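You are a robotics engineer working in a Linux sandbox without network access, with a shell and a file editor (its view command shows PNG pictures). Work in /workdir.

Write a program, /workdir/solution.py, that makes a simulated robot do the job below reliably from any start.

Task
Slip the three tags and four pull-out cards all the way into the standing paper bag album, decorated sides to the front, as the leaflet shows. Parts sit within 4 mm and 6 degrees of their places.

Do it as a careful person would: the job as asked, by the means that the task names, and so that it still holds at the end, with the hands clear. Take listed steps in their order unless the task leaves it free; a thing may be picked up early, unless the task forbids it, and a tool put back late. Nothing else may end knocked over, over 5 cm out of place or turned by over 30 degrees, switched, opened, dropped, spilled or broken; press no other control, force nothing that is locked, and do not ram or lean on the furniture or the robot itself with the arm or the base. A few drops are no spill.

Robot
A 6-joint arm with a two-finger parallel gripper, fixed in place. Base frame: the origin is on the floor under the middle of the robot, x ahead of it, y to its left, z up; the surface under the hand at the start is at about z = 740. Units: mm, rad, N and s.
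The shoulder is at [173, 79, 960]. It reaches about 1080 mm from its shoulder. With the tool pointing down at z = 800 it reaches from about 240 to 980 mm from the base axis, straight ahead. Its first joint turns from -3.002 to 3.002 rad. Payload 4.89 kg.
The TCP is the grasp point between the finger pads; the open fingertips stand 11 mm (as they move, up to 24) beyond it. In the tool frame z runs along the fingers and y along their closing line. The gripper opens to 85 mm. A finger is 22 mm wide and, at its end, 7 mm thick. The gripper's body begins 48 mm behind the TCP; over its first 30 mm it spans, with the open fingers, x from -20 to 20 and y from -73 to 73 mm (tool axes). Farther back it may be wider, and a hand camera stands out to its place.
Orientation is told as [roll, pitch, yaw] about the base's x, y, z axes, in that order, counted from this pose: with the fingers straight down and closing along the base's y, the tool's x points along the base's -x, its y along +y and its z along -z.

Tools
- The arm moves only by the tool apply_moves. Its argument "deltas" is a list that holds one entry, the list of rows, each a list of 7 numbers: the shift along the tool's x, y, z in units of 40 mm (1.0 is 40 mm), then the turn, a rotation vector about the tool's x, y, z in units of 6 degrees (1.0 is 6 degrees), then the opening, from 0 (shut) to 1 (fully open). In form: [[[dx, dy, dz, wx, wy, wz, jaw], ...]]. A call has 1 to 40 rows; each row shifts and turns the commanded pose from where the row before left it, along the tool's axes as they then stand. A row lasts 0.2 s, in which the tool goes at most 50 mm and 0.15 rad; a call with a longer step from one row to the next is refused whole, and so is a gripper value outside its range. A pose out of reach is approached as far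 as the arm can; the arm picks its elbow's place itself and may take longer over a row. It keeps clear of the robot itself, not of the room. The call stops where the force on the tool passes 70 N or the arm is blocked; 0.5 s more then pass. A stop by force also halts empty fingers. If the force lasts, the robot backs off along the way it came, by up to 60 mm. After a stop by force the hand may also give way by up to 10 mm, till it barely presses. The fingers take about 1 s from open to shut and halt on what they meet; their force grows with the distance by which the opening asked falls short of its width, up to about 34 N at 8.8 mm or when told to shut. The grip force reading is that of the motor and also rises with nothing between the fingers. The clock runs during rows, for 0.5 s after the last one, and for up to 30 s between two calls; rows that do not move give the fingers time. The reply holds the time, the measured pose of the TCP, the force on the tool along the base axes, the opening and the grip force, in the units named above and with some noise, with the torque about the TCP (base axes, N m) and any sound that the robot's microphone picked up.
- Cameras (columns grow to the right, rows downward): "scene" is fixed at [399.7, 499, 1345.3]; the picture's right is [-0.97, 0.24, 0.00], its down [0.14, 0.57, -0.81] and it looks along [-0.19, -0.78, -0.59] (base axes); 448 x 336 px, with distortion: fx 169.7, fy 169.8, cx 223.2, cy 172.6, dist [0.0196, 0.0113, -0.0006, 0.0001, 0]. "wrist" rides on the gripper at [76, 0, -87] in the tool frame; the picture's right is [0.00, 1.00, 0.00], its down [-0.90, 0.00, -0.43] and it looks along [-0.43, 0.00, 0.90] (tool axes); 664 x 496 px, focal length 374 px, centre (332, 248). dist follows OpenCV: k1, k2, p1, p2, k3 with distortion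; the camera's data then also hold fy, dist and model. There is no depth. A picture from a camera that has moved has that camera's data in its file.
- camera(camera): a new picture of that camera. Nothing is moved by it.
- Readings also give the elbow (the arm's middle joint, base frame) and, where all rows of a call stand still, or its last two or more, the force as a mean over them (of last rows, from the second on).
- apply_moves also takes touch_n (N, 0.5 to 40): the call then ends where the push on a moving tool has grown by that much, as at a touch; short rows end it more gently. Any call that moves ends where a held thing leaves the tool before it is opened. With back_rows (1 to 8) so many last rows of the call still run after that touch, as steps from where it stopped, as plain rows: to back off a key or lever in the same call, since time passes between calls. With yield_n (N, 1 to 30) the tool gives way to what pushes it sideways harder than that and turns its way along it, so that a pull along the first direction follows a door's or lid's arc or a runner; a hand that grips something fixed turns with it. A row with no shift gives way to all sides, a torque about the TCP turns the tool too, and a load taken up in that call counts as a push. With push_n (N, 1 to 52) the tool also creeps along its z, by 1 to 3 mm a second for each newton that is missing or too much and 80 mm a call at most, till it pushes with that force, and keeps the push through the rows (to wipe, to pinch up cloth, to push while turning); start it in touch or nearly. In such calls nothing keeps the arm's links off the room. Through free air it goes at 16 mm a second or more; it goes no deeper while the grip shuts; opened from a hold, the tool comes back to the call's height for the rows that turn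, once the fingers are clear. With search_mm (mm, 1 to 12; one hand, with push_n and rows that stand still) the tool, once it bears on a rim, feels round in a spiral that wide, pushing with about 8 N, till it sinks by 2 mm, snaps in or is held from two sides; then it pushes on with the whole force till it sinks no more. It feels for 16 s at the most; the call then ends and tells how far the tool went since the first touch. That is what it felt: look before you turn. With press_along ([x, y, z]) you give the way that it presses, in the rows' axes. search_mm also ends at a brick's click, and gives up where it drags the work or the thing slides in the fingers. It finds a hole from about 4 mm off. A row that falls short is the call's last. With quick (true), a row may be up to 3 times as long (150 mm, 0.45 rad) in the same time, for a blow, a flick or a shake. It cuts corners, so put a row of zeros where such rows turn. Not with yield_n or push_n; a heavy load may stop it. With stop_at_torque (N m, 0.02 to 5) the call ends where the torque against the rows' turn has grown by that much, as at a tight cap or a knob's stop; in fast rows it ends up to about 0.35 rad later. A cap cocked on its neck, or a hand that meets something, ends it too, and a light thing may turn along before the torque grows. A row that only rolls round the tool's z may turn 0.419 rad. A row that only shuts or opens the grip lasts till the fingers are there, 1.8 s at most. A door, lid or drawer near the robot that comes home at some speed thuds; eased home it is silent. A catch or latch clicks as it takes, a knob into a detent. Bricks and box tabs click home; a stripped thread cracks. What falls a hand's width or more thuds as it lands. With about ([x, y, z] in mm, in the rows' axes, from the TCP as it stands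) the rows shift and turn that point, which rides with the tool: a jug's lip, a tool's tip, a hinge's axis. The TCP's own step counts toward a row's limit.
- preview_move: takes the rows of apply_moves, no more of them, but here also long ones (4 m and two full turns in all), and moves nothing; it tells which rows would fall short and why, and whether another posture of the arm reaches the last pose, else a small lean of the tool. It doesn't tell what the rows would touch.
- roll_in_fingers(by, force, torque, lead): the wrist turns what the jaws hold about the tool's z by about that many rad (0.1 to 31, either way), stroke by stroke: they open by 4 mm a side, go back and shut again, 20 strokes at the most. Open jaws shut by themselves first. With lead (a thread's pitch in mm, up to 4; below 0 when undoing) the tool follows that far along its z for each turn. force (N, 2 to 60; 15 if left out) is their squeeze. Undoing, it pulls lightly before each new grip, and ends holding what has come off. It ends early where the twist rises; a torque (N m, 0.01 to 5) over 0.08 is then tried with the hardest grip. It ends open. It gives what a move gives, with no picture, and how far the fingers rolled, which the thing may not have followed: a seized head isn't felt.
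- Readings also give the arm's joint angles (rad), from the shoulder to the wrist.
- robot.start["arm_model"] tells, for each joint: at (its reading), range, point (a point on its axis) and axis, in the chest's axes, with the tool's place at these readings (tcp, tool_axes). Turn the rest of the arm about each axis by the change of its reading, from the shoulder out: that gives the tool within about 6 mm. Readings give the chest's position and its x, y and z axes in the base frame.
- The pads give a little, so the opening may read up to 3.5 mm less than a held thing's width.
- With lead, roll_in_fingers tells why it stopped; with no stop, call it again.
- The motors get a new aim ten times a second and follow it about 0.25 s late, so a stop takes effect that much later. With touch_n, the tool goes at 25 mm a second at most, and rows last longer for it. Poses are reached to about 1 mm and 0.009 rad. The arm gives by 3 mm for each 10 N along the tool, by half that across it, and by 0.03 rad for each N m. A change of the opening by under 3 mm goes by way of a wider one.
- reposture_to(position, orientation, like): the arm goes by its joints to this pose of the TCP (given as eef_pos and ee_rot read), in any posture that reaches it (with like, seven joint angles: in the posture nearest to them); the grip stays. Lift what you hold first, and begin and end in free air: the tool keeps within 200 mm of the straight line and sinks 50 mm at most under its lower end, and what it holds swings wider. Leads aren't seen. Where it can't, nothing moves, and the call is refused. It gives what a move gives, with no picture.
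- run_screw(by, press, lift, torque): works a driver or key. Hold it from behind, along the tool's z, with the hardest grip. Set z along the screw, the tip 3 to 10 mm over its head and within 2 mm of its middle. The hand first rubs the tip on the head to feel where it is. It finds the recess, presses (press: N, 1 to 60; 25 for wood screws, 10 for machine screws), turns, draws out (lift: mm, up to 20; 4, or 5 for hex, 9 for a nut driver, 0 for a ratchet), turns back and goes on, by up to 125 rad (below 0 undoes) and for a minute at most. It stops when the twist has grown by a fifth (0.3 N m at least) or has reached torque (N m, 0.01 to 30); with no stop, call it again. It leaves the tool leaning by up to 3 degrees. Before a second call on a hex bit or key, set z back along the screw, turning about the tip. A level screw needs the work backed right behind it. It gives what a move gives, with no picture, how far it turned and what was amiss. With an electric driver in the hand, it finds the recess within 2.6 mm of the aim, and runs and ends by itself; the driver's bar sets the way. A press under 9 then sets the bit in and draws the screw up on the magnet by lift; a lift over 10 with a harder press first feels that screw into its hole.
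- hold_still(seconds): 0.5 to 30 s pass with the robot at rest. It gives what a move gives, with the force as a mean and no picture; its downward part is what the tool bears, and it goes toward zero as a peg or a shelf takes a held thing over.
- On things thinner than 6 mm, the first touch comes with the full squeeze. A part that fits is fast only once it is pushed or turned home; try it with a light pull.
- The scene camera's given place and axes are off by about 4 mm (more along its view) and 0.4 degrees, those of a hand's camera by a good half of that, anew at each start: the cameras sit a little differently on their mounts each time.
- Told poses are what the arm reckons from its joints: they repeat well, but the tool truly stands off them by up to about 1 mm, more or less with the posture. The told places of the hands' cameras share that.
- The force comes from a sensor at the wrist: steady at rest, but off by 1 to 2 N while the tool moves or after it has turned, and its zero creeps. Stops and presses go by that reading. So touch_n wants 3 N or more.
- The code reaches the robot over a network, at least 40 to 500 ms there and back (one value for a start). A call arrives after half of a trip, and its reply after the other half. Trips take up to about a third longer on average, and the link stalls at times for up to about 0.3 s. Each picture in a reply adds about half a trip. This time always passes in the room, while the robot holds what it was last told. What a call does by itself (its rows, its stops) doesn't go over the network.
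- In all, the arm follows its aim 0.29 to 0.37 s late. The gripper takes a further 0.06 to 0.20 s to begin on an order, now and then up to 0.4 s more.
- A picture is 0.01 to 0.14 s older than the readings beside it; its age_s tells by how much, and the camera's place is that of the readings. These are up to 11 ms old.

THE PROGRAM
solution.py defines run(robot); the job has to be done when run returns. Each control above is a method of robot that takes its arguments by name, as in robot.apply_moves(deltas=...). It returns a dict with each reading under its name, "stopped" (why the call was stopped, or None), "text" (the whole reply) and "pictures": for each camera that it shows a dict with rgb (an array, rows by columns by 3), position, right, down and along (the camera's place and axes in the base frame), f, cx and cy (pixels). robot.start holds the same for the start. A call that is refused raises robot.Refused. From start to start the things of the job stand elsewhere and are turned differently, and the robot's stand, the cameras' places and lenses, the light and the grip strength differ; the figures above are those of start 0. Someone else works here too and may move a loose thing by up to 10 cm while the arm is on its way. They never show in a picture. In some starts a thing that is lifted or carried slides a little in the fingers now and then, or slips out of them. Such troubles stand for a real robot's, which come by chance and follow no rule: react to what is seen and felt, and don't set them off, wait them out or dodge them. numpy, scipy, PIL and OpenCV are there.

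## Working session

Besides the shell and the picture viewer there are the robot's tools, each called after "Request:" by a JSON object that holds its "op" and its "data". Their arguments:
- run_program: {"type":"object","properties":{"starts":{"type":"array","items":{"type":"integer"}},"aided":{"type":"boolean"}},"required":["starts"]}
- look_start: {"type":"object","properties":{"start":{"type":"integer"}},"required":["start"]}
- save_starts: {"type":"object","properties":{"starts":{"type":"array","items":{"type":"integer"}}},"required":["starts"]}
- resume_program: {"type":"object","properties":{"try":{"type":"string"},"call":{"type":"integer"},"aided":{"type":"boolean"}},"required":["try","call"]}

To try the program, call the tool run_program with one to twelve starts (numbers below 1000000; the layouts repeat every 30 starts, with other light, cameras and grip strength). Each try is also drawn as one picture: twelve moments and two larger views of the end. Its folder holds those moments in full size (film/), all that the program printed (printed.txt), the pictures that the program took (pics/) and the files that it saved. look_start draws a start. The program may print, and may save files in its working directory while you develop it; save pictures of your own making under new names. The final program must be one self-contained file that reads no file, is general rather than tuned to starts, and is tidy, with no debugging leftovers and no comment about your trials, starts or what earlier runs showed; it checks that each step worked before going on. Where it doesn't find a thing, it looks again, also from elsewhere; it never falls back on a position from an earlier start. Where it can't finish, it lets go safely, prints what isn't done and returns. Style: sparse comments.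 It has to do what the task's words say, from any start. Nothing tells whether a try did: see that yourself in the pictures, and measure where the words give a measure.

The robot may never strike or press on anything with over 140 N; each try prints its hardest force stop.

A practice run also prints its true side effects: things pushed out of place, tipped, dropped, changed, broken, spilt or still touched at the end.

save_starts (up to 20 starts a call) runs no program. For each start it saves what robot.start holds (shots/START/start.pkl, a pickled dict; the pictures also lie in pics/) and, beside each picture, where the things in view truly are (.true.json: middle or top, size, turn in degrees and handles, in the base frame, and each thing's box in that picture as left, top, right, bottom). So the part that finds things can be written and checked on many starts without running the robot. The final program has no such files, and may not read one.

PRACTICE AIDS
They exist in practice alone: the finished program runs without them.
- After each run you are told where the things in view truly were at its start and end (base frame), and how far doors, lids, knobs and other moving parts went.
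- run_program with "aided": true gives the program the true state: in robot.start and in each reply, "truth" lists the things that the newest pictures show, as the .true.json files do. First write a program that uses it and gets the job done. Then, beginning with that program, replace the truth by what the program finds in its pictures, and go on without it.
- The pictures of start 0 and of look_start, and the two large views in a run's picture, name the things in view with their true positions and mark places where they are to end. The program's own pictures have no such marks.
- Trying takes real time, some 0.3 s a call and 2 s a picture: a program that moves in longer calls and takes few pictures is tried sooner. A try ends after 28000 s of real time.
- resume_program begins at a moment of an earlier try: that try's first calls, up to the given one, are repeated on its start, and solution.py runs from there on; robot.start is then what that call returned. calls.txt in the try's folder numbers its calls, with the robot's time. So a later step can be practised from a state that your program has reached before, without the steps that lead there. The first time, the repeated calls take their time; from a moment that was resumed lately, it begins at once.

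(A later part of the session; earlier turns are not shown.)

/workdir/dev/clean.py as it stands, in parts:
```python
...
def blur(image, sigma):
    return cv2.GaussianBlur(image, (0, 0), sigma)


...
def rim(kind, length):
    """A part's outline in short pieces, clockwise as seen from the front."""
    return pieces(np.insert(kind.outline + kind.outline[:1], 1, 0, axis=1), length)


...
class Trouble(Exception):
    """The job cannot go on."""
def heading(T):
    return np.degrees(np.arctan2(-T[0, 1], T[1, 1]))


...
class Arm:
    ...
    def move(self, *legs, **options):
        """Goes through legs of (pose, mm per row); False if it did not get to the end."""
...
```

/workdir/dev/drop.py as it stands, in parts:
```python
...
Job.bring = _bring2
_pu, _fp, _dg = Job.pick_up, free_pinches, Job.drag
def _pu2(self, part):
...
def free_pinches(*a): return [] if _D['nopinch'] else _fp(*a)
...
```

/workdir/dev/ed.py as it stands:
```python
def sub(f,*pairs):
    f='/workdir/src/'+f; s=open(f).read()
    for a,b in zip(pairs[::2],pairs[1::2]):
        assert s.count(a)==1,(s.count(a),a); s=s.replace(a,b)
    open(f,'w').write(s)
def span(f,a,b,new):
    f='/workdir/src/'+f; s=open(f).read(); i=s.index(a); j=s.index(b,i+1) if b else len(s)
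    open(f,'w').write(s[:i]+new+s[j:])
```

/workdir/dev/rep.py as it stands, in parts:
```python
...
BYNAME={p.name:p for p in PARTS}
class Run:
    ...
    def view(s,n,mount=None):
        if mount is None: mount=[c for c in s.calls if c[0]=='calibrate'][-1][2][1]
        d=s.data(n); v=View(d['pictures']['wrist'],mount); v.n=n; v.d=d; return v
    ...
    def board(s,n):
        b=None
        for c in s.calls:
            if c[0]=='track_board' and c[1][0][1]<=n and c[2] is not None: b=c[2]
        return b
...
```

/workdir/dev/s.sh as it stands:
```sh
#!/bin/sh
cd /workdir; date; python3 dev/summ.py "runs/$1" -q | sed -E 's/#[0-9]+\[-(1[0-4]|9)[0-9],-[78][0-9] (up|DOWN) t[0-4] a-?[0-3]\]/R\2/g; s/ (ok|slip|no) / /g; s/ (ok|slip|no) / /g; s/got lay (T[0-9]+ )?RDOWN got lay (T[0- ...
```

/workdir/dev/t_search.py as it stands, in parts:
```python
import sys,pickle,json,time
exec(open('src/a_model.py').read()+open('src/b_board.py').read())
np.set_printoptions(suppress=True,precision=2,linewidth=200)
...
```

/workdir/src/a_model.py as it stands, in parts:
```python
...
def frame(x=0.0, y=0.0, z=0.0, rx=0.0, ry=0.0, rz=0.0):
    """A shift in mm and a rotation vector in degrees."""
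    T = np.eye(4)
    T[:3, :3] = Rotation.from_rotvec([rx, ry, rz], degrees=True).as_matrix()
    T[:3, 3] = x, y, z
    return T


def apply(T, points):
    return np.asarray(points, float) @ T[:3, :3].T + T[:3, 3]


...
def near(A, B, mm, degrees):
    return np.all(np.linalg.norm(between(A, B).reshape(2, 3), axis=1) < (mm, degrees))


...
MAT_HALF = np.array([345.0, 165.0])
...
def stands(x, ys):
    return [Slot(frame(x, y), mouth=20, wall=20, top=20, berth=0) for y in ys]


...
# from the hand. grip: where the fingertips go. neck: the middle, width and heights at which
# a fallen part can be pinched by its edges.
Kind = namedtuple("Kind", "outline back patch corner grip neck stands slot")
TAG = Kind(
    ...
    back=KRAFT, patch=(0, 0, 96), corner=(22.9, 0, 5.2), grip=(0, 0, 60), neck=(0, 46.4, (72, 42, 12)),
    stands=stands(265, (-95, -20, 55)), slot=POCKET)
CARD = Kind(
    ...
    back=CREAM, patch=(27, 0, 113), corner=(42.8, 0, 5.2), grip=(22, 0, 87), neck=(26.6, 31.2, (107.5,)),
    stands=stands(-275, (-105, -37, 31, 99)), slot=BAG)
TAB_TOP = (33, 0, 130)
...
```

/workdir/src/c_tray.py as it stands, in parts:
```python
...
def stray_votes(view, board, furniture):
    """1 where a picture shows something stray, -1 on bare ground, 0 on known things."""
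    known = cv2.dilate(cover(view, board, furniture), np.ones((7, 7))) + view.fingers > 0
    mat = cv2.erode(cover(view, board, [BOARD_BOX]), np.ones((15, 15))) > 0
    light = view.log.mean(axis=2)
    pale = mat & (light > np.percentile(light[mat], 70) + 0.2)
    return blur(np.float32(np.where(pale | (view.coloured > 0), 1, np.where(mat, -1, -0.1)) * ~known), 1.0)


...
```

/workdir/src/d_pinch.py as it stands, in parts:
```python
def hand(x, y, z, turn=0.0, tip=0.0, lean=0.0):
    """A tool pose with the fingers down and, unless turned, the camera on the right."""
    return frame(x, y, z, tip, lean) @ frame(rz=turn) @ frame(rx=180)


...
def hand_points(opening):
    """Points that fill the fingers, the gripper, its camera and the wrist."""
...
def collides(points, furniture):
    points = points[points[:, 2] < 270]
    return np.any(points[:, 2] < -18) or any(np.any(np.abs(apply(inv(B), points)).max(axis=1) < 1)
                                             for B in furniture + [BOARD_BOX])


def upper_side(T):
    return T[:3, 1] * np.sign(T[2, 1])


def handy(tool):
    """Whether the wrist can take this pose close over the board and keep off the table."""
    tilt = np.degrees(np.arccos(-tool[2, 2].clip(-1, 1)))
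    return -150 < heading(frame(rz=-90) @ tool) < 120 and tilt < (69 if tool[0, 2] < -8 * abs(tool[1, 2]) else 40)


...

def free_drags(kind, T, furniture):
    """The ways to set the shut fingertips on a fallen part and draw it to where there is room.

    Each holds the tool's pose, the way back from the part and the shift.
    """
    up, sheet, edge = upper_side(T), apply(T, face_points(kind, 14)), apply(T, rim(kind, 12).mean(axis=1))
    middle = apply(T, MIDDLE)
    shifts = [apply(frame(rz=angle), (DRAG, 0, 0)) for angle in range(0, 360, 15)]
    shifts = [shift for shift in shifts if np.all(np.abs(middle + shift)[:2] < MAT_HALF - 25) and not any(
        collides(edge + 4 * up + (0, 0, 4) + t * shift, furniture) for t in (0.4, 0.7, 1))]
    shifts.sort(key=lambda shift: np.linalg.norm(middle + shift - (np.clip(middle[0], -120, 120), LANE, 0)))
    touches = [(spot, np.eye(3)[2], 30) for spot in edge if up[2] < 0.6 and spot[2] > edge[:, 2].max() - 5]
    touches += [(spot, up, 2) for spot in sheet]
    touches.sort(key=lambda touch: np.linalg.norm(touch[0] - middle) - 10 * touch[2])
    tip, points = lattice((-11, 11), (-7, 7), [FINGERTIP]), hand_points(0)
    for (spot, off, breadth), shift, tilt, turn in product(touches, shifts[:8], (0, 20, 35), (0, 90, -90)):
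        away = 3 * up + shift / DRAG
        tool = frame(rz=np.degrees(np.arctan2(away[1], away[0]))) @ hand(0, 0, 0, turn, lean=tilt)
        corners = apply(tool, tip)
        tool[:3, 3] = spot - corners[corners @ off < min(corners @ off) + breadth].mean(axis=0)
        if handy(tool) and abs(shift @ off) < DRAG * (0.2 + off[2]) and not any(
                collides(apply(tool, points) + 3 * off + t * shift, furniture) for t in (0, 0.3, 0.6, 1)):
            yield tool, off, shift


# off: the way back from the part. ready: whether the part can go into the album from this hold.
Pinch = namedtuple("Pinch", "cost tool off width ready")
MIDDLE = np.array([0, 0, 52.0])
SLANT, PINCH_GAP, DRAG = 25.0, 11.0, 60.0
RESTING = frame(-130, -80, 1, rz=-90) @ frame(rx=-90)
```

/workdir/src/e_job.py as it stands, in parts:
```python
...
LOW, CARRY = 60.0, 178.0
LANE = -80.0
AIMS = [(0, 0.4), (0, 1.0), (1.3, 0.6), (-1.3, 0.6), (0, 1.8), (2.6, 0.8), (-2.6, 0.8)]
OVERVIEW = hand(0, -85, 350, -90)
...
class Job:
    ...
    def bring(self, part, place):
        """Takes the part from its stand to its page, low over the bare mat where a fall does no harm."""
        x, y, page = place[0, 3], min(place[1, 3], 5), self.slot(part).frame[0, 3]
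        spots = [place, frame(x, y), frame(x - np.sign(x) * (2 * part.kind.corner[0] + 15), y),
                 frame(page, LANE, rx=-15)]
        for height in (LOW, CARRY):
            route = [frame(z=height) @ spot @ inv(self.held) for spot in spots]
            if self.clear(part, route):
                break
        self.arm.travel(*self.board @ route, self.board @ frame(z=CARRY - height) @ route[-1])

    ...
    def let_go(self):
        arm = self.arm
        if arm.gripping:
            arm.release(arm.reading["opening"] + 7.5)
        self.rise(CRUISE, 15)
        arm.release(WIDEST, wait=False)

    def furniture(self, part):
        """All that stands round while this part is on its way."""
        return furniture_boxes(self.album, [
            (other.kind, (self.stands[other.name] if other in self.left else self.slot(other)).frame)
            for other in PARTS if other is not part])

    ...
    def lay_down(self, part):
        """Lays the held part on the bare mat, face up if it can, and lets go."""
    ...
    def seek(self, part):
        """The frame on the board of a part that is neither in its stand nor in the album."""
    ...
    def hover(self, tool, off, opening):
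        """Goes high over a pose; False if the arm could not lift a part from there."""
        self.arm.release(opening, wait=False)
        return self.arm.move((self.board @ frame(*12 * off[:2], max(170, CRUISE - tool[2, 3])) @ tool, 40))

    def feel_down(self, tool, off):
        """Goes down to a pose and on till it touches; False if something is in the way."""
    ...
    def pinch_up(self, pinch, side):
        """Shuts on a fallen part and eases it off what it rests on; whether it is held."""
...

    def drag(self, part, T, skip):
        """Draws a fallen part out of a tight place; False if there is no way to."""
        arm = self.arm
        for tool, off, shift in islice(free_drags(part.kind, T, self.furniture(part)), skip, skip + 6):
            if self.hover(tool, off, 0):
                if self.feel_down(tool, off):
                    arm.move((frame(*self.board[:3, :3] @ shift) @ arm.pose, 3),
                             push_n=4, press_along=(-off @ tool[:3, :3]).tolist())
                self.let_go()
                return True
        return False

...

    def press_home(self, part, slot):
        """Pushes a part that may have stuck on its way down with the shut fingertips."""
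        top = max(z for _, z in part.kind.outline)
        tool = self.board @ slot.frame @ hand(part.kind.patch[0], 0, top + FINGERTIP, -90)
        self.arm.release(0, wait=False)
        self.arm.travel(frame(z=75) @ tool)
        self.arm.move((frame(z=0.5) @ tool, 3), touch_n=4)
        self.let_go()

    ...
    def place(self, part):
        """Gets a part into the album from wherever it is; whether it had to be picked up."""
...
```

Request:
{"op": "run_program", "data": {"starts": [31,33,34,35,37,39,41,42], "aided": true}}

```text
start 31: the program ran to its end; ended at 1661 s after 768 calls; force stops 0; side effects: none; picture: runs/025_start31/film.png
truly, at the start (base frame, mm): floral pull-out middle [661.0, 205.0, 823.0], turned -90.0 degrees; fern pull-out middle [525.0, 205.0, 823.0], turned -90.0 degrees; dotted pull-out middle [729.0, 205.0, 823.0], turned -90.0 degrees; striped pull-out middle [593.0, 205.0, 823.0], turned -90.0 degrees; lace bookmark middle [533.0, -335.0, 810.0], turned -90.0 degrees; daisy bookmark middle [683.0, -335.0, 810.0], turned -90.0 degrees; button bookmark middle [609.0, -335.0, 810.0], turned -90.0 degrees; zigzag bag album middle [683.0, -70.0, 816.0], turned -90.0 degrees; pocket project board middle [630.0, -70.0, 759.0], turned -90.0 degrees; album pocket leaflet middle [910.0, -96.0, 873.0], turned -91.0 degrees
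truly, at the end (base frame, mm): floral pull-out middle [684.0, 80.0, 827.0], turned -72.0 degrees; fern pull-out middle [685.0, -19.0, 827.0], turned -108.0 degrees; dotted pull-out middle [684.0, -119.0, 827.0], turned -72.0 degrees; striped pull-out middle [685.0, -218.0, 827.0], turned -108.0 degrees; lace bookmark middle [672.0, 94.0, 842.0], turned -72.0 degrees; daisy bookmark middle [685.0, 0.0, 842.0], turned -108.0 degrees; button bookmark middle [673.0, -103.0, 842.0], turned -72.0 degrees; zigzag bag album middle [683.0, -70.0, 816.0], turned -90.0 degrees; pocket project board middle [630.0, -70.0, 759.0], turned -90.0 degrees
All tags and cards are in the album.

start 33: the program ran to its end; ended at 1006 s after 436 calls; force stops 0; side effects: none; picture: runs/025_start33/film.png
truly, at the start (base frame, mm): floral pull-out middle [661.0, 205.0, 823.0], turned -90.0 degrees; fern pull-out middle [525.0, 205.0, 823.0], turned -90.0 degrees; dotted pull-out middle [729.0, 205.0, 823.0], turned -90.0 degrees; striped pull-out middle [593.0, 205.0, 823.0], turned -90.0 degrees; lace bookmark middle [533.0, -335.0, 810.0], turned -90.0 degrees; daisy bookmark middle [684.0, -335.0, 810.0], turned -90.0 degrees; button bookmark middle [609.0, -335.0, 810.0], turned -90.0 degrees; zigzag bag album middle [683.0, -70.0, 816.0], turned -90.0 degrees; pocket project board middle [630.0, -70.0, 759.0], turned -90.0 degrees
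truly, at the end (base frame, mm): floral pull-out middle [620.0, 64.0, 768.0], turned -87.0 degrees; fern pull-out middle [525.0, 205.0, 823.0], turned -90.0 degrees; dotted pull-out middle [729.0, 205.0, 823.0], turned -90.0 degrees; striped pull-out middle [593.0, 205.0, 823.0], turned -90.0 degrees; lace bookmark middle [672.0, 95.0, 842.0], turned -72.0 degrees; daisy bookmark middle [685.0, 0.0, 842.0], turned -108.0 degrees; button bookmark middle [672.0, -103.0, 842.0], turned -72.0 degrees; zigzag bag album middle [683.0, -70.0, 816.0], turned -90.0 degrees; pocket project board middle [630.0, -70.0, 759.0], turned -90.0 degrees
Stopped: the floral card cannot be picked up. Not in the album: floral card, fern card, dotted card, striped card.

start 34: the program ran to its end; ended at 2075 s after 866 calls; force stops 0; side effects: none; picture: runs/025_start34/film.png
truly, at the start (base frame, mm): floral pull-out middle [761.0, 155.0, 823.0], turned -90.0 degrees; fern pull-out middle [625.0, 155.0, 823.0], turned -90.0 degrees; dotted pull-out middle [829.0, 155.0, 823.0], turned -90.0 degrees; striped pull-out middle [693.0, 155.0, 823.0], turned -90.0 degrees; lace bookmark middle [633.0, -385.0, 810.0], turned -90.0 degrees; daisy bookmark middle [784.0, -385.0, 810.0], turned -90.0 degrees; button bookmark middle [709.0, -385.0, 810.0], turned -90.0 degrees; zigzag bag album middle [783.0, -120.0, 816.0], turned -90.0 degrees; pocket project board middle [730.0, -120.0, 759.0], turned -90.0 degrees
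truly, at the end (base frame, mm): floral pull-out middle [785.0, 28.0, 827.0], turned -72.0 degrees; fern pull-out middle [785.0, -71.0, 827.0], turned -108.0 degrees; dotted pull-out middle [716.0, -181.0, 768.0], turned -88.0 degrees; striped pull-out middle [693.0, 155.0, 823.0], turned -90.0 degrees; lace bookmark middle [772.0, 45.0, 842.0], turned -72.0 degrees; daisy bookmark middle [785.0, -49.0, 842.0], turned -108.0 degrees; button bookmark middle [773.0, -154.0, 842.0], turned -72.0 degrees; zigzag bag album middle [783.0, -120.0, 816.0], turned -90.0 degrees; pocket project board middle [730.0, -120.0, 759.0], turned -90.0 degrees
Stopped: the dotted card cannot be picked up. Not in the album: dotted card, striped card.

start 35: the program ran to its end; ended at 881 s after 390 calls; force stops 0; side effects: none; picture: runs/025_start35/film.png
truly, at the start (base frame, mm): floral pull-out middle [661.0, 205.0, 823.0], turned -90.0 degrees; fern pull-out middle [525.0, 205.0, 823.0], turned -90.0 degrees; dotted pull-out middle [729.0, 205.0, 823.0], turned -90.0 degrees; striped pull-out middle [593.0, 205.0, 823.0], turned -90.0 degrees; lace bookmark middle [533.0, -335.0, 810.0], turned -90.0 degrees; daisy bookmark middle [683.0, -335.0, 810.0], turned -90.0 degrees; button bookmark middle [609.0, -335.0, 810.0], turned -90.0 degrees; zigzag bag album middle [683.0, -70.0, 816.0], turned -90.0 degrees; pocket project board middle [630.0, -70.0, 759.0], turned -90.0 degrees
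truly, at the end (base frame, mm): floral pull-out middle [620.0, 69.0, 768.0], turned -91.0 degrees; fern pull-out middle [525.0, 205.0, 823.0], turned -90.0 degrees; dotted pull-out middle [729.0, 205.0, 823.0], turned -90.0 degrees; striped pull-out middle [593.0, 205.0, 823.0], turned -90.0 degrees; lace bookmark middle [672.0, 95.0, 842.0], turned -72.0 degrees; daisy bookmark middle [684.0, 0.0, 842.0], turned -108.0 degrees; button bookmark middle [672.0, -105.0, 842.0], turned -72.0 degrees; zigzag bag album middle [683.0, -70.0, 816.0], turned -90.0 degrees; pocket project board middle [630.0, -70.0, 759.0], turned -90.0 degrees
Stopped: the floral card cannot be picked up. Not in the album: floral card, fern card, dotted card, striped card.

start 37: the program ran to its end; ended at 303 s after 171 calls; force stops 0; side effects: none; picture: runs/025_start37/film.png
truly, at the start (base frame, mm): floral pull-out middle [711.0, 155.0, 823.0], turned -90.0 degrees; fern pull-out middle [575.0, 155.0, 823.0], turned -90.0 degrees; dotted pull-out middle [779.0, 155.0, 823.0], turned -90.0 degrees; striped pull-out middle [643.0, 155.0, 823.0], turned -90.0 degrees; lace bookmark middle [583.0, -385.0, 810.0], turned -90.0 degrees; daisy bookmark middle [734.0, -385.0, 810.0], turned -90.0 degrees; button bookmark middle [659.0, -385.0, 810.0], turned -90.0 degrees; zigzag bag album middle [733.0, -120.0, 816.0], turned -90.0 degrees; pocket project board middle [680.0, -120.0, 759.0], turned -90.0 degrees
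truly, at the end (base frame, mm): floral pull-out middle [658.0, 89.0, 817.0], turned -92.0 degrees; fern pull-out middle [575.0, 155.0, 823.0], turned -90.0 degrees; dotted pull-out middle [779.0, 155.0, 823.0], turned -90.0 degrees; striped pull-out middle [641.0, 155.0, 823.0], turned -90.0 degrees; lace bookmark middle [723.0, 46.0, 842.0], turned -72.0 degrees; daisy bookmark middle [735.0, -50.0, 842.0], turned -108.0 degrees; button bookmark middle [722.0, -153.0, 842.0], turned -72.0 degrees; zigzag bag album middle [733.0, -120.0, 816.0], turned -90.0 degrees; pocket project board middle [680.0, -120.0, 759.0], turned -90.0 degrees
Stopped: the floral card is nowhere to be seen. Not in the album: floral card, fern card, dotted card, striped card.

start 39: the program ran to its end; ended at 888 s after 407 calls; force stops 0; side effects: none; picture: runs/025_start39/film.png
truly, at the start (base frame, mm): floral pull-out middle [661.0, 205.0, 823.0], turned -90.0 degrees; fern pull-out middle [525.0, 205.0, 823.0], turned -90.0 degrees; dotted pull-out middle [729.0, 205.0, 823.0], turned -90.0 degrees; striped pull-out middle [593.0, 205.0, 823.0], turned -90.0 degrees; lace bookmark middle [533.0, -335.0, 810.0], turned -90.0 degrees; daisy bookmark middle [683.0, -335.0, 810.0], turned -90.0 degrees; button bookmark middle [609.0, -335.0, 810.0], turned -90.0 degrees; zigzag bag album middle [683.0, -70.0, 816.0], turned -90.0 degrees; pocket project board middle [630.0, -70.0, 759.0], turned -90.0 degrees
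truly, at the end (base frame, mm): floral pull-out middle [613.0, 203.0, 819.0], turned -89.0 degrees; fern pull-out middle [525.0, 205.0, 823.0], turned -90.0 degrees; dotted pull-out middle [729.0, 205.0, 823.0], turned -90.0 degrees; striped pull-out middle [591.0, 205.0, 823.0], turned -90.0 degrees; lace bookmark middle [673.0, 94.0, 842.0], turned -72.0 degrees; daisy bookmark middle [686.0, 0.0, 842.0], turned -107.0 degrees; button bookmark middle [673.0, -104.0, 842.0], turned -72.0 degrees; zigzag bag album middle [683.0, -70.0, 816.0], turned -90.0 degrees; pocket project board middle [630.0, -70.0, 759.0], turned -90.0 degrees
Stopped: the floral card is nowhere to be seen. Not in the album: floral card, fern card, dotted card, striped card.

start 41: the program ran to its end; ended at 436 s after 199 calls; force stops 0; side effects: none; picture: runs/025_start41/film.png
truly, at the start (base frame, mm): floral pull-out middle [711.0, 255.0, 823.0], turned -90.0 degrees; fern pull-out middle [575.0, 255.0, 823.0], turned -90.0 degrees; dotted pull-out middle [779.0, 255.0, 823.0], turned -90.0 degrees; striped pull-out middle [643.0, 255.0, 823.0], turned -90.0 degrees; lace bookmark middle [583.0, -285.0, 810.0], turned -90.0 degrees; daisy bookmark middle [734.0, -285.0, 810.0], turned -90.0 degrees; button bookmark middle [659.0, -285.0, 810.0], turned -90.0 degrees; zigzag bag album middle [733.0, -20.0, 816.0], turned -90.0 degrees
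truly, at the end (base frame, mm): floral pull-out middle [659.0, 229.0, 821.0], turned -85.0 degrees; fern pull-out middle [575.0, 255.0, 823.0], turned -90.0 degrees; dotted pull-out middle [779.0, 255.0, 823.0], turned -90.0 degrees; striped pull-out middle [641.0, 255.0, 823.0], turned -90.0 degrees; lace bookmark middle [722.0, 146.0, 842.0], turned -72.0 degrees; daisy bookmark middle [734.0, 51.0, 842.0], turned -108.0 degrees; button bookmark middle [722.0, -54.0, 842.0], turned -72.0 degrees; zigzag bag album middle [733.0, -20.0, 816.0], turned -90.0 degrees; pocket project board middle [680.0, -20.0, 759.0], turned -90.0 degrees
Stopped: the floral card is nowhere to be seen. Not in the album: floral card, fern card, dotted card, striped card.

start 42: the program ran to its end; ended at 1275 s after 502 calls; force stops 0; side effects: none; picture: runs/025_start42/film.png
truly, at the start (base frame, mm): floral pull-out middle [661.0, 205.0, 823.0], turned -90.0 degrees; fern pull-out middle [525.0, 205.0, 823.0], turned -90.0 degrees; dotted pull-out middle [729.0, 205.0, 823.0], turned -90.0 degrees; striped pull-out middle [593.0, 205.0, 823.0], turned -90.0 degrees; lace bookmark middle [533.0, -335.0, 810.0], turned -90.0 degrees; daisy bookmark middle [684.0, -335.0, 810.0], turned -90.0 degrees; button bookmark middle [609.0, -335.0, 810.0], turned -90.0 degrees; zigzag bag album middle [683.0, -70.0, 816.0], turned -90.0 degrees; pocket project board middle [630.0, -70.0, 759.0], turned -90.0 degrees; album pocket leaflet middle [916.0, -8.0, 873.0], turned -89.0 degrees
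truly, at the end (base frame, mm): floral pull-out middle [685.0, 80.0, 827.0], turned -72.0 degrees; fern pull-out middle [685.0, -19.0, 827.0], turned -109.0 degrees; dotted pull-out middle [608.0, -105.0, 759.0], turned -101.0 degrees; striped pull-out middle [593.0, 205.0, 823.0], turned -90.0 degrees; lace bookmark middle [672.0, 95.0, 842.0], turned -72.0 degrees; daisy bookmark middle [684.0, 1.0, 842.0], turned -108.0 degrees; button bookmark middle [672.0, -103.0, 842.0], turned -72.0 degrees; zigzag bag album middle [683.0, -70.0, 816.0], turned -90.0 degrees; pocket project board middle [630.0, -70.0, 759.0], turned -90.0 degrees
Stopped: the dotted card cannot be picked up. Not in the album: dotted card, striped card.
```

```bash
/workdir/dev/s.sh '025_*'
```

```text
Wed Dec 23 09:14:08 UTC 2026
runs/025_start31 
  flor: DROP(-261,9,61) #58[-261,9 DOWN t90 a-150] #64[-261,9 DOWN t90 a-167] T154 DRAGTRUE #71[-259,-15 DOWN t69 a-82] FLIPGOT e1 ok 
  fern: DROP(-57,26,174) #118[-56,26 DOWN t89 a-143] LAYGOT e1 ok 
  dott: DROP(-268,9,60) #160[-268,-11 DOWN t68 a-89] FLIPGOT e-2 ok 
  stri: DROP(148,-80,60) #211[144,-38 up t9 a95] #217[144,-38 up t9 a95] T34 DRAGTRUE #224[144,-39 up t9 a95] #230[144,-39 up t9 a95] T34 DRAGTRUE #237[143,-40 up t9 a95] #243[143,-40 up t9 a95] T34 DRAGTRUE #250[142,-42 up t9 a95] #256[142,-42 up t9 a95] T35 DRAGTRUE #263[141,-42 up t8 a95] #269[141,-42 up t8 a95] T35 DRAGTRUE #276[140,-43 up t8 a95] LAYGOT e0 ok ok
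runs/025_start33 
  lace: DROP(187,-94,60) #25[188,-37 up t1 a90] #31[188,-37 up t1 a90] DRAGTRUE #38[187,-38 up t1 a90] LAYGOT e-1 
  flor: DROP(-142,-80,135) #94[-136,-18 up t9 a93] #100[-136,-18 up t9 a93] T34 DRAGTRUE #107[-135,-18 up t9 a93] #113[-135,-18 up t9 a93] T32 DRAGTRUE #120[-135,-19 up t9 a93] #126[-135,-19 up t9 a93] T34 DRAGTRUE #133[-135,-20 up t9 a93] #139[-135,-20 up t9 a93] T36 DRAGTRUE #146[-134,-21 up t9 a93] #152[-134,-21 up t9 a93] T32 DRAGTRUE #159[-133,-21 up t9 a93] #165[-133,-21 up t9 a93] T35 DRAGTRUE #172[-134,-22 up t9 a93] #178[-134,-22 up t9 a93] T34 DRAGTRUE
runs/025_start34 
  lace: DROP(254,-95,60) #25[314,-58 up t15 a-20] got lay #32[-125,-81 up t2 a-92] MISS #39[-88,-40 up t1 a-91] got lay SLIP56 #46[-124,-63 up t1 a-30] LAYGOT SLIP267 #72[-144,-14 up t3 a107] #78[-144,-14 up t2 a107] DRAGTRUE #85[-144,-15 up t3 a107] LAYGOT e1 
  flor: SLIP276 DROP(-148,54,163) #141[-144,20 up t63 a103] #147[-143,20 up t63 a103] T140 DRAGTRUE #154[-142,19 up t62 a103] LAYGOT SLIP173 #180[-84,-97 up t0 a33] LAYGOT e0 ok 
  fern: DROP(-114,-93,59) #220[-113,-35 up t1 a90] LAYGOT e1 ok 
  dott: DROP(62,-80,108) #262[63,-20 up t10 a92] #268[63,-20 up t10 a92] T34 DRAGTRUE #275[63,-20 up t10 a92] #281[63,-20 up t10 a92] T35 DRAGTRUE #288[63,-21 up t10 a92] #294[63,-21 up t10 a92] T34 DRAGTRUE #301[63,-22 up t10 a92] #307[63,-22 up t10 a92] T36 DRAGTRUE #314[64,-23 up t10 a92] #320[64,-23 up t10 a92] T34 DRAGTRUE #327[63,-24 up t10 a92] #333[63,-24 up t10 a92] T32 DRAGTRUE #340[63,-25 up t10 a92] #346[63,-25 up t10 a93] T36 DRAGTRUE
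runs/025_start35 
  butt: DROP(42,16,174) #47[37,30 up t73 a108] got e0 ok 
  flor: DROP(-143,-80,127) #78[-142,-18 up t10 a89] #84[-142,-18 up t10 a89] T35 DRAGTRUE #91[-141,-18 up t10 a89] #97[-141,-18 up t10 a89] DRAGTRUE #104[-141,-19 up t9 a89] #110[-141,-19 up t9 a89] T34 DRAGTRUE #117[-140,-20 up t9 a89] #123[-140,-20 up t9 a89] T34 DRAGTRUE #130[-140,-21 up t9 a89] #136[-140,-21 up t9 a89] DRAGTRUE #143[-140,-22 up t9 a89] #149[-140,-22 up t9 a89] T36 DRAGTRUE #156[-139,-22 up t9 a89] #162[-139,-23 up t9 a89] T34 DRAGTRUE
runs/025_start37 
  butt: DROP(265,-20,60) h(0,0.4,-40) T156 
  flor: DROP(-208,5,61) LOST#58 LOST#64 LOST#70
runs/025_start39 
  dais: SLIP144 #36[178,-58 DOWN t1 a-90] #42[178,-58 DOWN t1 a-90] DRAGTRUE #49[118,-13 DOWN t2 a-101] FLIPGOT e-1 
  butt: DROP(57,-72,60) #92[57,-18 up t1 a90] #98[57,-18 up t1 a90] DRAGTRUE #105[57,-19 up t1 a90] got lay SLIP105 #112[-30,-51 up t1 a52] LAYGOT e1 ok 
  flor: SLIP169 DROP(-157,-51,59) LOST#150 LOST#156 LOST#162
runs/025_start41 
  flor: DROP(-255,5,61) #58[-255,7 up t90 a6] #64[-255,7 up t90 a79] T153 DRAGTRUE LOST#71 LOST#77 LOST#83
runs/025_start42 
  fern: DROP(-50,-81,60) #69[-46,-131 DOWN t1 a-88] FLIPGOT e1 ok 
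  dott: DROP(19,-64,60) #118[30,-26 up t9 a80] #124[30,-25 up t9 a80] T34 DRAGTRUE #131[30,-27 up t9 a80] #137[30,-27 up t9 a80] T32 DRAGTRUE #144[30,-28 up t10 a80] #150[30,-28 up t9 a80] T33 DRAGTRUE #157[32,-29 up t1 a78] #163[32,-28 up t1 a78] DRAGTRUE #170[31,-30 up t1 a78] #176[31,-30 up t1 a78] DRAGTRUE #183[31,-32 up t1 a78] #189[31,-32 up t1 a78] DRAGTRUE #196[32,-33 up t1 a78] #202[32,-33 up t1 a79] DRAGTRUE
```

```bash
cd /workdir && python3 dev/case.py 025_37:58 025_39:150 025_41:71 025_41:58
```

```text
025_37:58 floral card [-209.  -22.   58.] {'yaw': -92.0, 'tilt': 115, 'foot_top_z': [758.0, 876.0]} None
025_39:150 floral card [-273.  -18.   60.] {'yaw': -89.0, 'tilt': 110, 'foot_top_z': [758.0, 880.0]} None
025_41:71 floral card [-250.  -22.   63.] {'yaw': -85.0, 'tilt': 112, 'foot_top_z': [758.0, 884.0]} None
025_41:58 floral card [-256.    6.   65.] {'yaw': -90.0, 'tilt': 89, 'foot_top_z': [758.0, 888.0]} [-255.    7.   64.]
```

View /tmp/o.png

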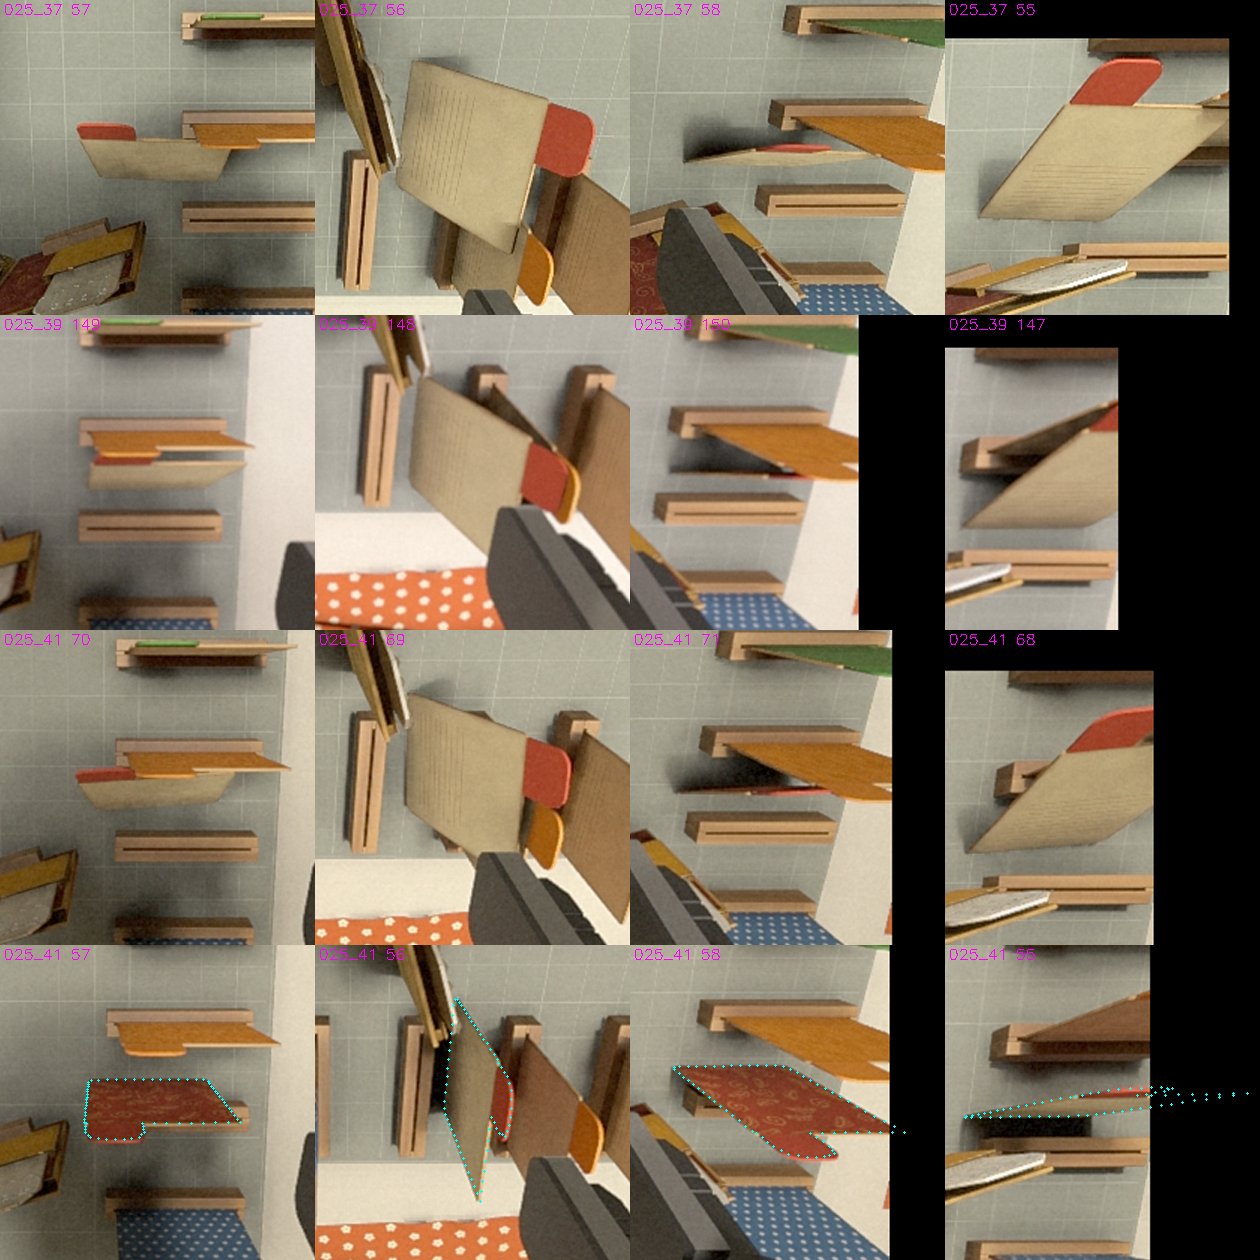

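```bash
cd /workdir && cat > /tmp/e.py <<'E'
exec(open('/workdir/dev/ed.py').read())
sub('c_tray.py','''    pale = mat & (light > np.percentile(light[mat], 70) + 0.2)
''','''    warmth = blur(view.log[..., 0] - view.log[..., 2], 1.0)
    pale = mat & (light > np.percentile(light[mat], 70) + 0.2)
    pale |= mat & (warmth > np.median(warmth[mat & ~known]) + 0.11)
''')
span('d_pinch.py','def free_drags(','# off: the way back','''def room(point, furniture):
    return min(np.linalg.norm(apply(B, apply(inv(B), point).clip(-1, 1)) - point) for B in furniture)


def nudges(kind, T, furniture):
    """Spots on a fallen part's edge with the shifts that would free it, the best first.

    A part that stands is drawn over by its top; else it is pushed, and turns as it goes.
    """
    side, middle, edges = upper_side(T), apply(T, MIDDLE), apply(T, rim(kind, 12))
    neck = apply(T, (kind.neck[0], 0, np.mean(kind.neck[2])))
    rated = []
    for a, b in edges:
        spot, inward = (a + b) / 2, np.cross(T[:3, 1], b - a) / np.linalg.norm(b - a)
        if side[2] < 0.25 and inward[2] < -0.8:
            rated.append((100 + room(spot, furniture), spot, NUDGE * side * (1, 1, 0), True))
        for angle in (-20, 0, 20) if abs(inward[2]) < 0.5 else ():
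            shift, lever = NUDGE * apply(frame(rz=angle), inward * (1, 1, 0)), (spot - middle) * (1, 1, 0)
            turn = np.degrees(np.cross(lever, shift)[2] / (lever @ lever + 36 ** 2))
            moved = frame(*spot + shift, rz=turn) @ frame(*-spot)
            if np.all(np.abs(apply(moved, middle)[:2]) < MAT_HALF - 25):
                jams = collides(apply(moved, edges[:, 0] + 4 * side + (0, 0, 4)), furniture)
                rated.append((room(apply(moved, neck), furniture) - 20 * jams, spot, shift, False))
    return [entry[1:] for entry in sorted(rated, key=lambda entry: -entry[0])]


def free_nudges(kind, T, furniture):
    """Poses of the shut hand from which it can make such a shift and touch nothing else."""
    points, floor = hand_points(0), apply(T, rim(kind, 12))[..., 2].min()
    for spot, shift, on_top in nudges(kind, T, furniture):
        along = shift / np.linalg.norm(shift)
        depth = 0 if on_top else min(15, spot[2] - floor)
        for tip, turn in product((0, 18, -18, 35, -35), (0, 90, -90, 180)):
            tool = hand(0, 0, 0, turn + np.degrees(np.arctan2(along[1], along[0])), tip)
            reach = apply(tool, points)
            foot = reach[reach[:, 2] < reach[:, 2].min() + 0.5].mean(axis=0)
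            gap = 0 if on_top else 3 + max((reach[reach[:, 2] < foot[2] + depth + 3] - foot) @ along)
            tool[:3, 3] = spot - gap * along - (0, 0, depth) - foot
            if handy(tool) and not any(collides(apply(tool, points) + (0, 0, 3) + t * shift, furniture)
                                       for t in np.linspace(0, 1, 5)):
                yield tool, shift
                break


''')
sub('d_pinch.py','DRAG = 25.0, 11.0, 60.0','NUDGE = 25.0, 11.0, 55.0')
span('e_job.py','    def drag(','    def press_home(','''    def nudge(self, part, T, skip):
        """Shifts a fallen part out of a tight place; False if there is no way to."""
        arm = self.arm
        for tool, shift in islice(free_nudges(part.kind, T, self.furniture(part)), skip, skip + 6):
            if self.hover(tool, UP, 0):
                if self.feel_down(tool, UP):
                    arm.move((frame(*self.board[:3, :3] @ shift) @ arm.pose, 3), touch_n=7)
                self.let_go()
                return True
        return False

    def pick_up(self, part):
        """Gets a fallen part into a hold from which it can go in, laying it out anew if need be."""
        misses, nudged = 0, []
        for _ in range(16):
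            T = self.seek(part)
            pinches = list(islice(free_pinches(part.kind, T, self.furniture(part)), 12))
            pinches = pinches[misses // 2:] + pinches[:misses // 2]
            pinch = next((p for p in pinches if self.hover(p.tool, p.off, p.width + PINCH_GAP)), None)
            if (pinch is None or misses > 2) and self.nudge(part, T, 4 * sum(near(T, n, 8, 8) for n in nudged)):
                misses, nudged = 0, nudged + [T]
                continue
            if pinch is None:
                raise Trouble(f"the {part.name} lies where the fingers cannot get at it")
            self.held = inv(pinch.tool) @ T
            if not self.pinch_up(pinch, upper_side(T)):
                misses += 1
                self.let_go()
            elif pinch.ready:
                return
            else:
                misses = 0
                self.lay_down(part)
        raise Trouble(f"the {part.name} cannot be picked up")

''')
sub('e_job.py','LANE = -80.0\n','UP = np.array([0, 0, 1.0])\n','min(place[1, 3], 5)','min(place[1, 3], 0)','frame(page, LANE, rx=-15)','frame(page, part.kind.lane, rx=-12)')
sub('a_model.py','corner grip neck stands slot','corner grip neck lane stands slot','    stands=stands(265','    lane=-100, stands=stands(265','    stands=stands(-275','    lane=-5, stands=stands(-275','pinched by its edges.','pinched by its edges. lane: the y of its way to the album.')
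E
python3 /tmp/e.py; sed -i "s/'drag'/'nudge'/" dev/logger.py; sed -i "s/<< drag/<< nudge/" dev/summ.py; sed -i 's/Job.drag/Job.nudge/g' dev/drop.py; dev/build.sh; cat > /tmp/a.py <<'E'
exec(open('/workdir/dev/rep.py').read())
import time
for d,n in (('024_start33',86),('024_start39',58),('024_start41',135),('020_start3',89),('025_start31',211),('025_start33',94),('025_start34',262),('025_start42',118),('025_start42',202),('025_start34',141)):
    r=Run('runs/'+d); c=[c for c in r.calls if c[0]=='find_stray' and c[1][0][-1][1]==n][0]; T=c[2]; p=BYNAME[c[1][3][1]]; t=time.time()
    L=list(islice(free_nudges(p.kind,T,c[1][2]),5)); print(d,len(L),round(time.time()-t,1),apply(T,MIDDLE))
    for tool,shift in L[:5:4]: print('  ',apply(inv(T)@tool,(0,0,24)).round(),tool[:3,2],round(heading(frame(rz=-90)@tool)),shift.round())
E
python3 /tmp/a.py; cat dev/strays.py
```

```text
1267 dev/clean.py
024_start33 4 2.8 [-108.21   36.2    44.67]
   [-43.  -0.  55.] [-0.  0. -1.] -1 [ -1. -55.   0.]
024_start39 4 3.5 [-137.56   34.05   44.69]
   [-43.  -0.  88.] [-0. -0. -1.] 5 [  5. -55.   0.]
024_start41 5 2.7 [-137.21  -14.3    10.58]
   [56.  2. 18.] [-0.  0. -1.] -71 [-52. -18.   0.]
   [57.  5. 41.] [-0.  0. -1.] -71 [-52. -18.   0.]
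020_start3 5 3.9 [235.01 -51.17  13.24]
   [ 27.  12. 111.] [ 0.  0. -1.] -98 [-54.   8.   0.]
   [36. -3. 18.] [ 0.  0. -1.] -135 [-37.  37.   0.]
025_start31 5 1.9 [144.49 -38.01   8.96]
   [-13.  13. 130.] [-0.    0.57 -0.82] 4 [  5. -54.   0.]
   [51.  9. 85.] [-0.    0.31 -0.95] 24 [-50. -23.   0.]
025_start33 5 2.5 [-135.51  -17.62    9.13]
   [56.  3. 17.] [-0.  0. -1.] -67 [-51. -22.   0.]
   [56.  6. 41.] [-0.  0. -1.] -67 [-51. -22.   0.]
025_start34 5 3.5 [ 62.73 -19.68   8.19]
   [56.  3. 17.] [-0.  0. -1.] -68 [-51. -21.   0.]
   [-57.  11.  81.] [-0.    0.31 -0.95] 21 [51. 21.  0.]
025_start42 5 2.6 [ 29.94 -25.99   8.93]
   [-65.   7.  94.] [-0.    0.57 -0.82] -25 [ 48. -28.   0.]
   [-55.   8.  76.] [-0.    0.31 -0.95] -10 [ 54. -10.   0.]
025_start42 5 2.0 [ 32.02 -33.37   1.11]
   [  0.  -7. 116.] [-0.    0.57 -0.82] -9 [-11. -54.   0.]
   [-54.  -4.  87.] [-0.    0.31 -0.95] -11 [ 54. -11.   0.]
025_start34 5 3.6 [-143.52   19.99   47.05]
   [56.  0.  8.] [-0.    0.57 -0.82] -15 [-49.  16.   0.]
   [67.  5. 30.] [-0.    0.57 -0.82] -6 [-55.   7.   0.]
exec(open('/workdir/dev/rep.py').read())
from multiprocessing import Pool
import io,contextlib
def one(a):
    global DEBUG
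    d,i=a; r=Run(d); c=r.calls[i]; views,B,fb,part=[r.arg(x) for x in c[1]]; DEBUG=True
    f=io.StringIO()
    with contextlib.redirect_stdout(f): T=find_stray(views,B,fb,part)
    sc=sorted([float(l.split()[0]) for l in f.getvalue().split('\n') if l.strip()])[::-1]
    tr=[t for v in views for t in v.d['truth'] if part.name.split()[0] in t['name']]
    if not tr: return (d[5:],views[-1].n,part.name[:4],'notruth',sc[0])
    t=tr[-1]; Bd=r.board(views[-1].n); tc=apply(inv(Bd),t['centre'])
    e=99 if T is None else np.linalg.norm(apply(T,(0,0,52 if part.kind is TAG else 65))-tc)
    return (d[5:],views[-1].n,part.name[:4],round(float(e),1),sc[0],tc.round(),t.get('tilt'))
if __name__=='__main__':
    cv2.setNumThreads(1)
    jobs=[(d,i) for a in sys.argv[1:] for d in sorted(glob.glob(a)) for i,c in enumerate(Run(d).calls) if c[0]=='find_stray']
    res=Pool(os.cpu_count()).map(one,jobs,1)
    good=[x for x in res if x[3]!='notruth' and x[3]<2.5]
    print(len(res),'good',len(good),'scores',np.percentile([x[4] for x in good],[0,5,25,50,100]))
    for x in res:
        if x[3]=='notruth' or x[3]>=2.5 or x[4]<0.6: print(*x)
```

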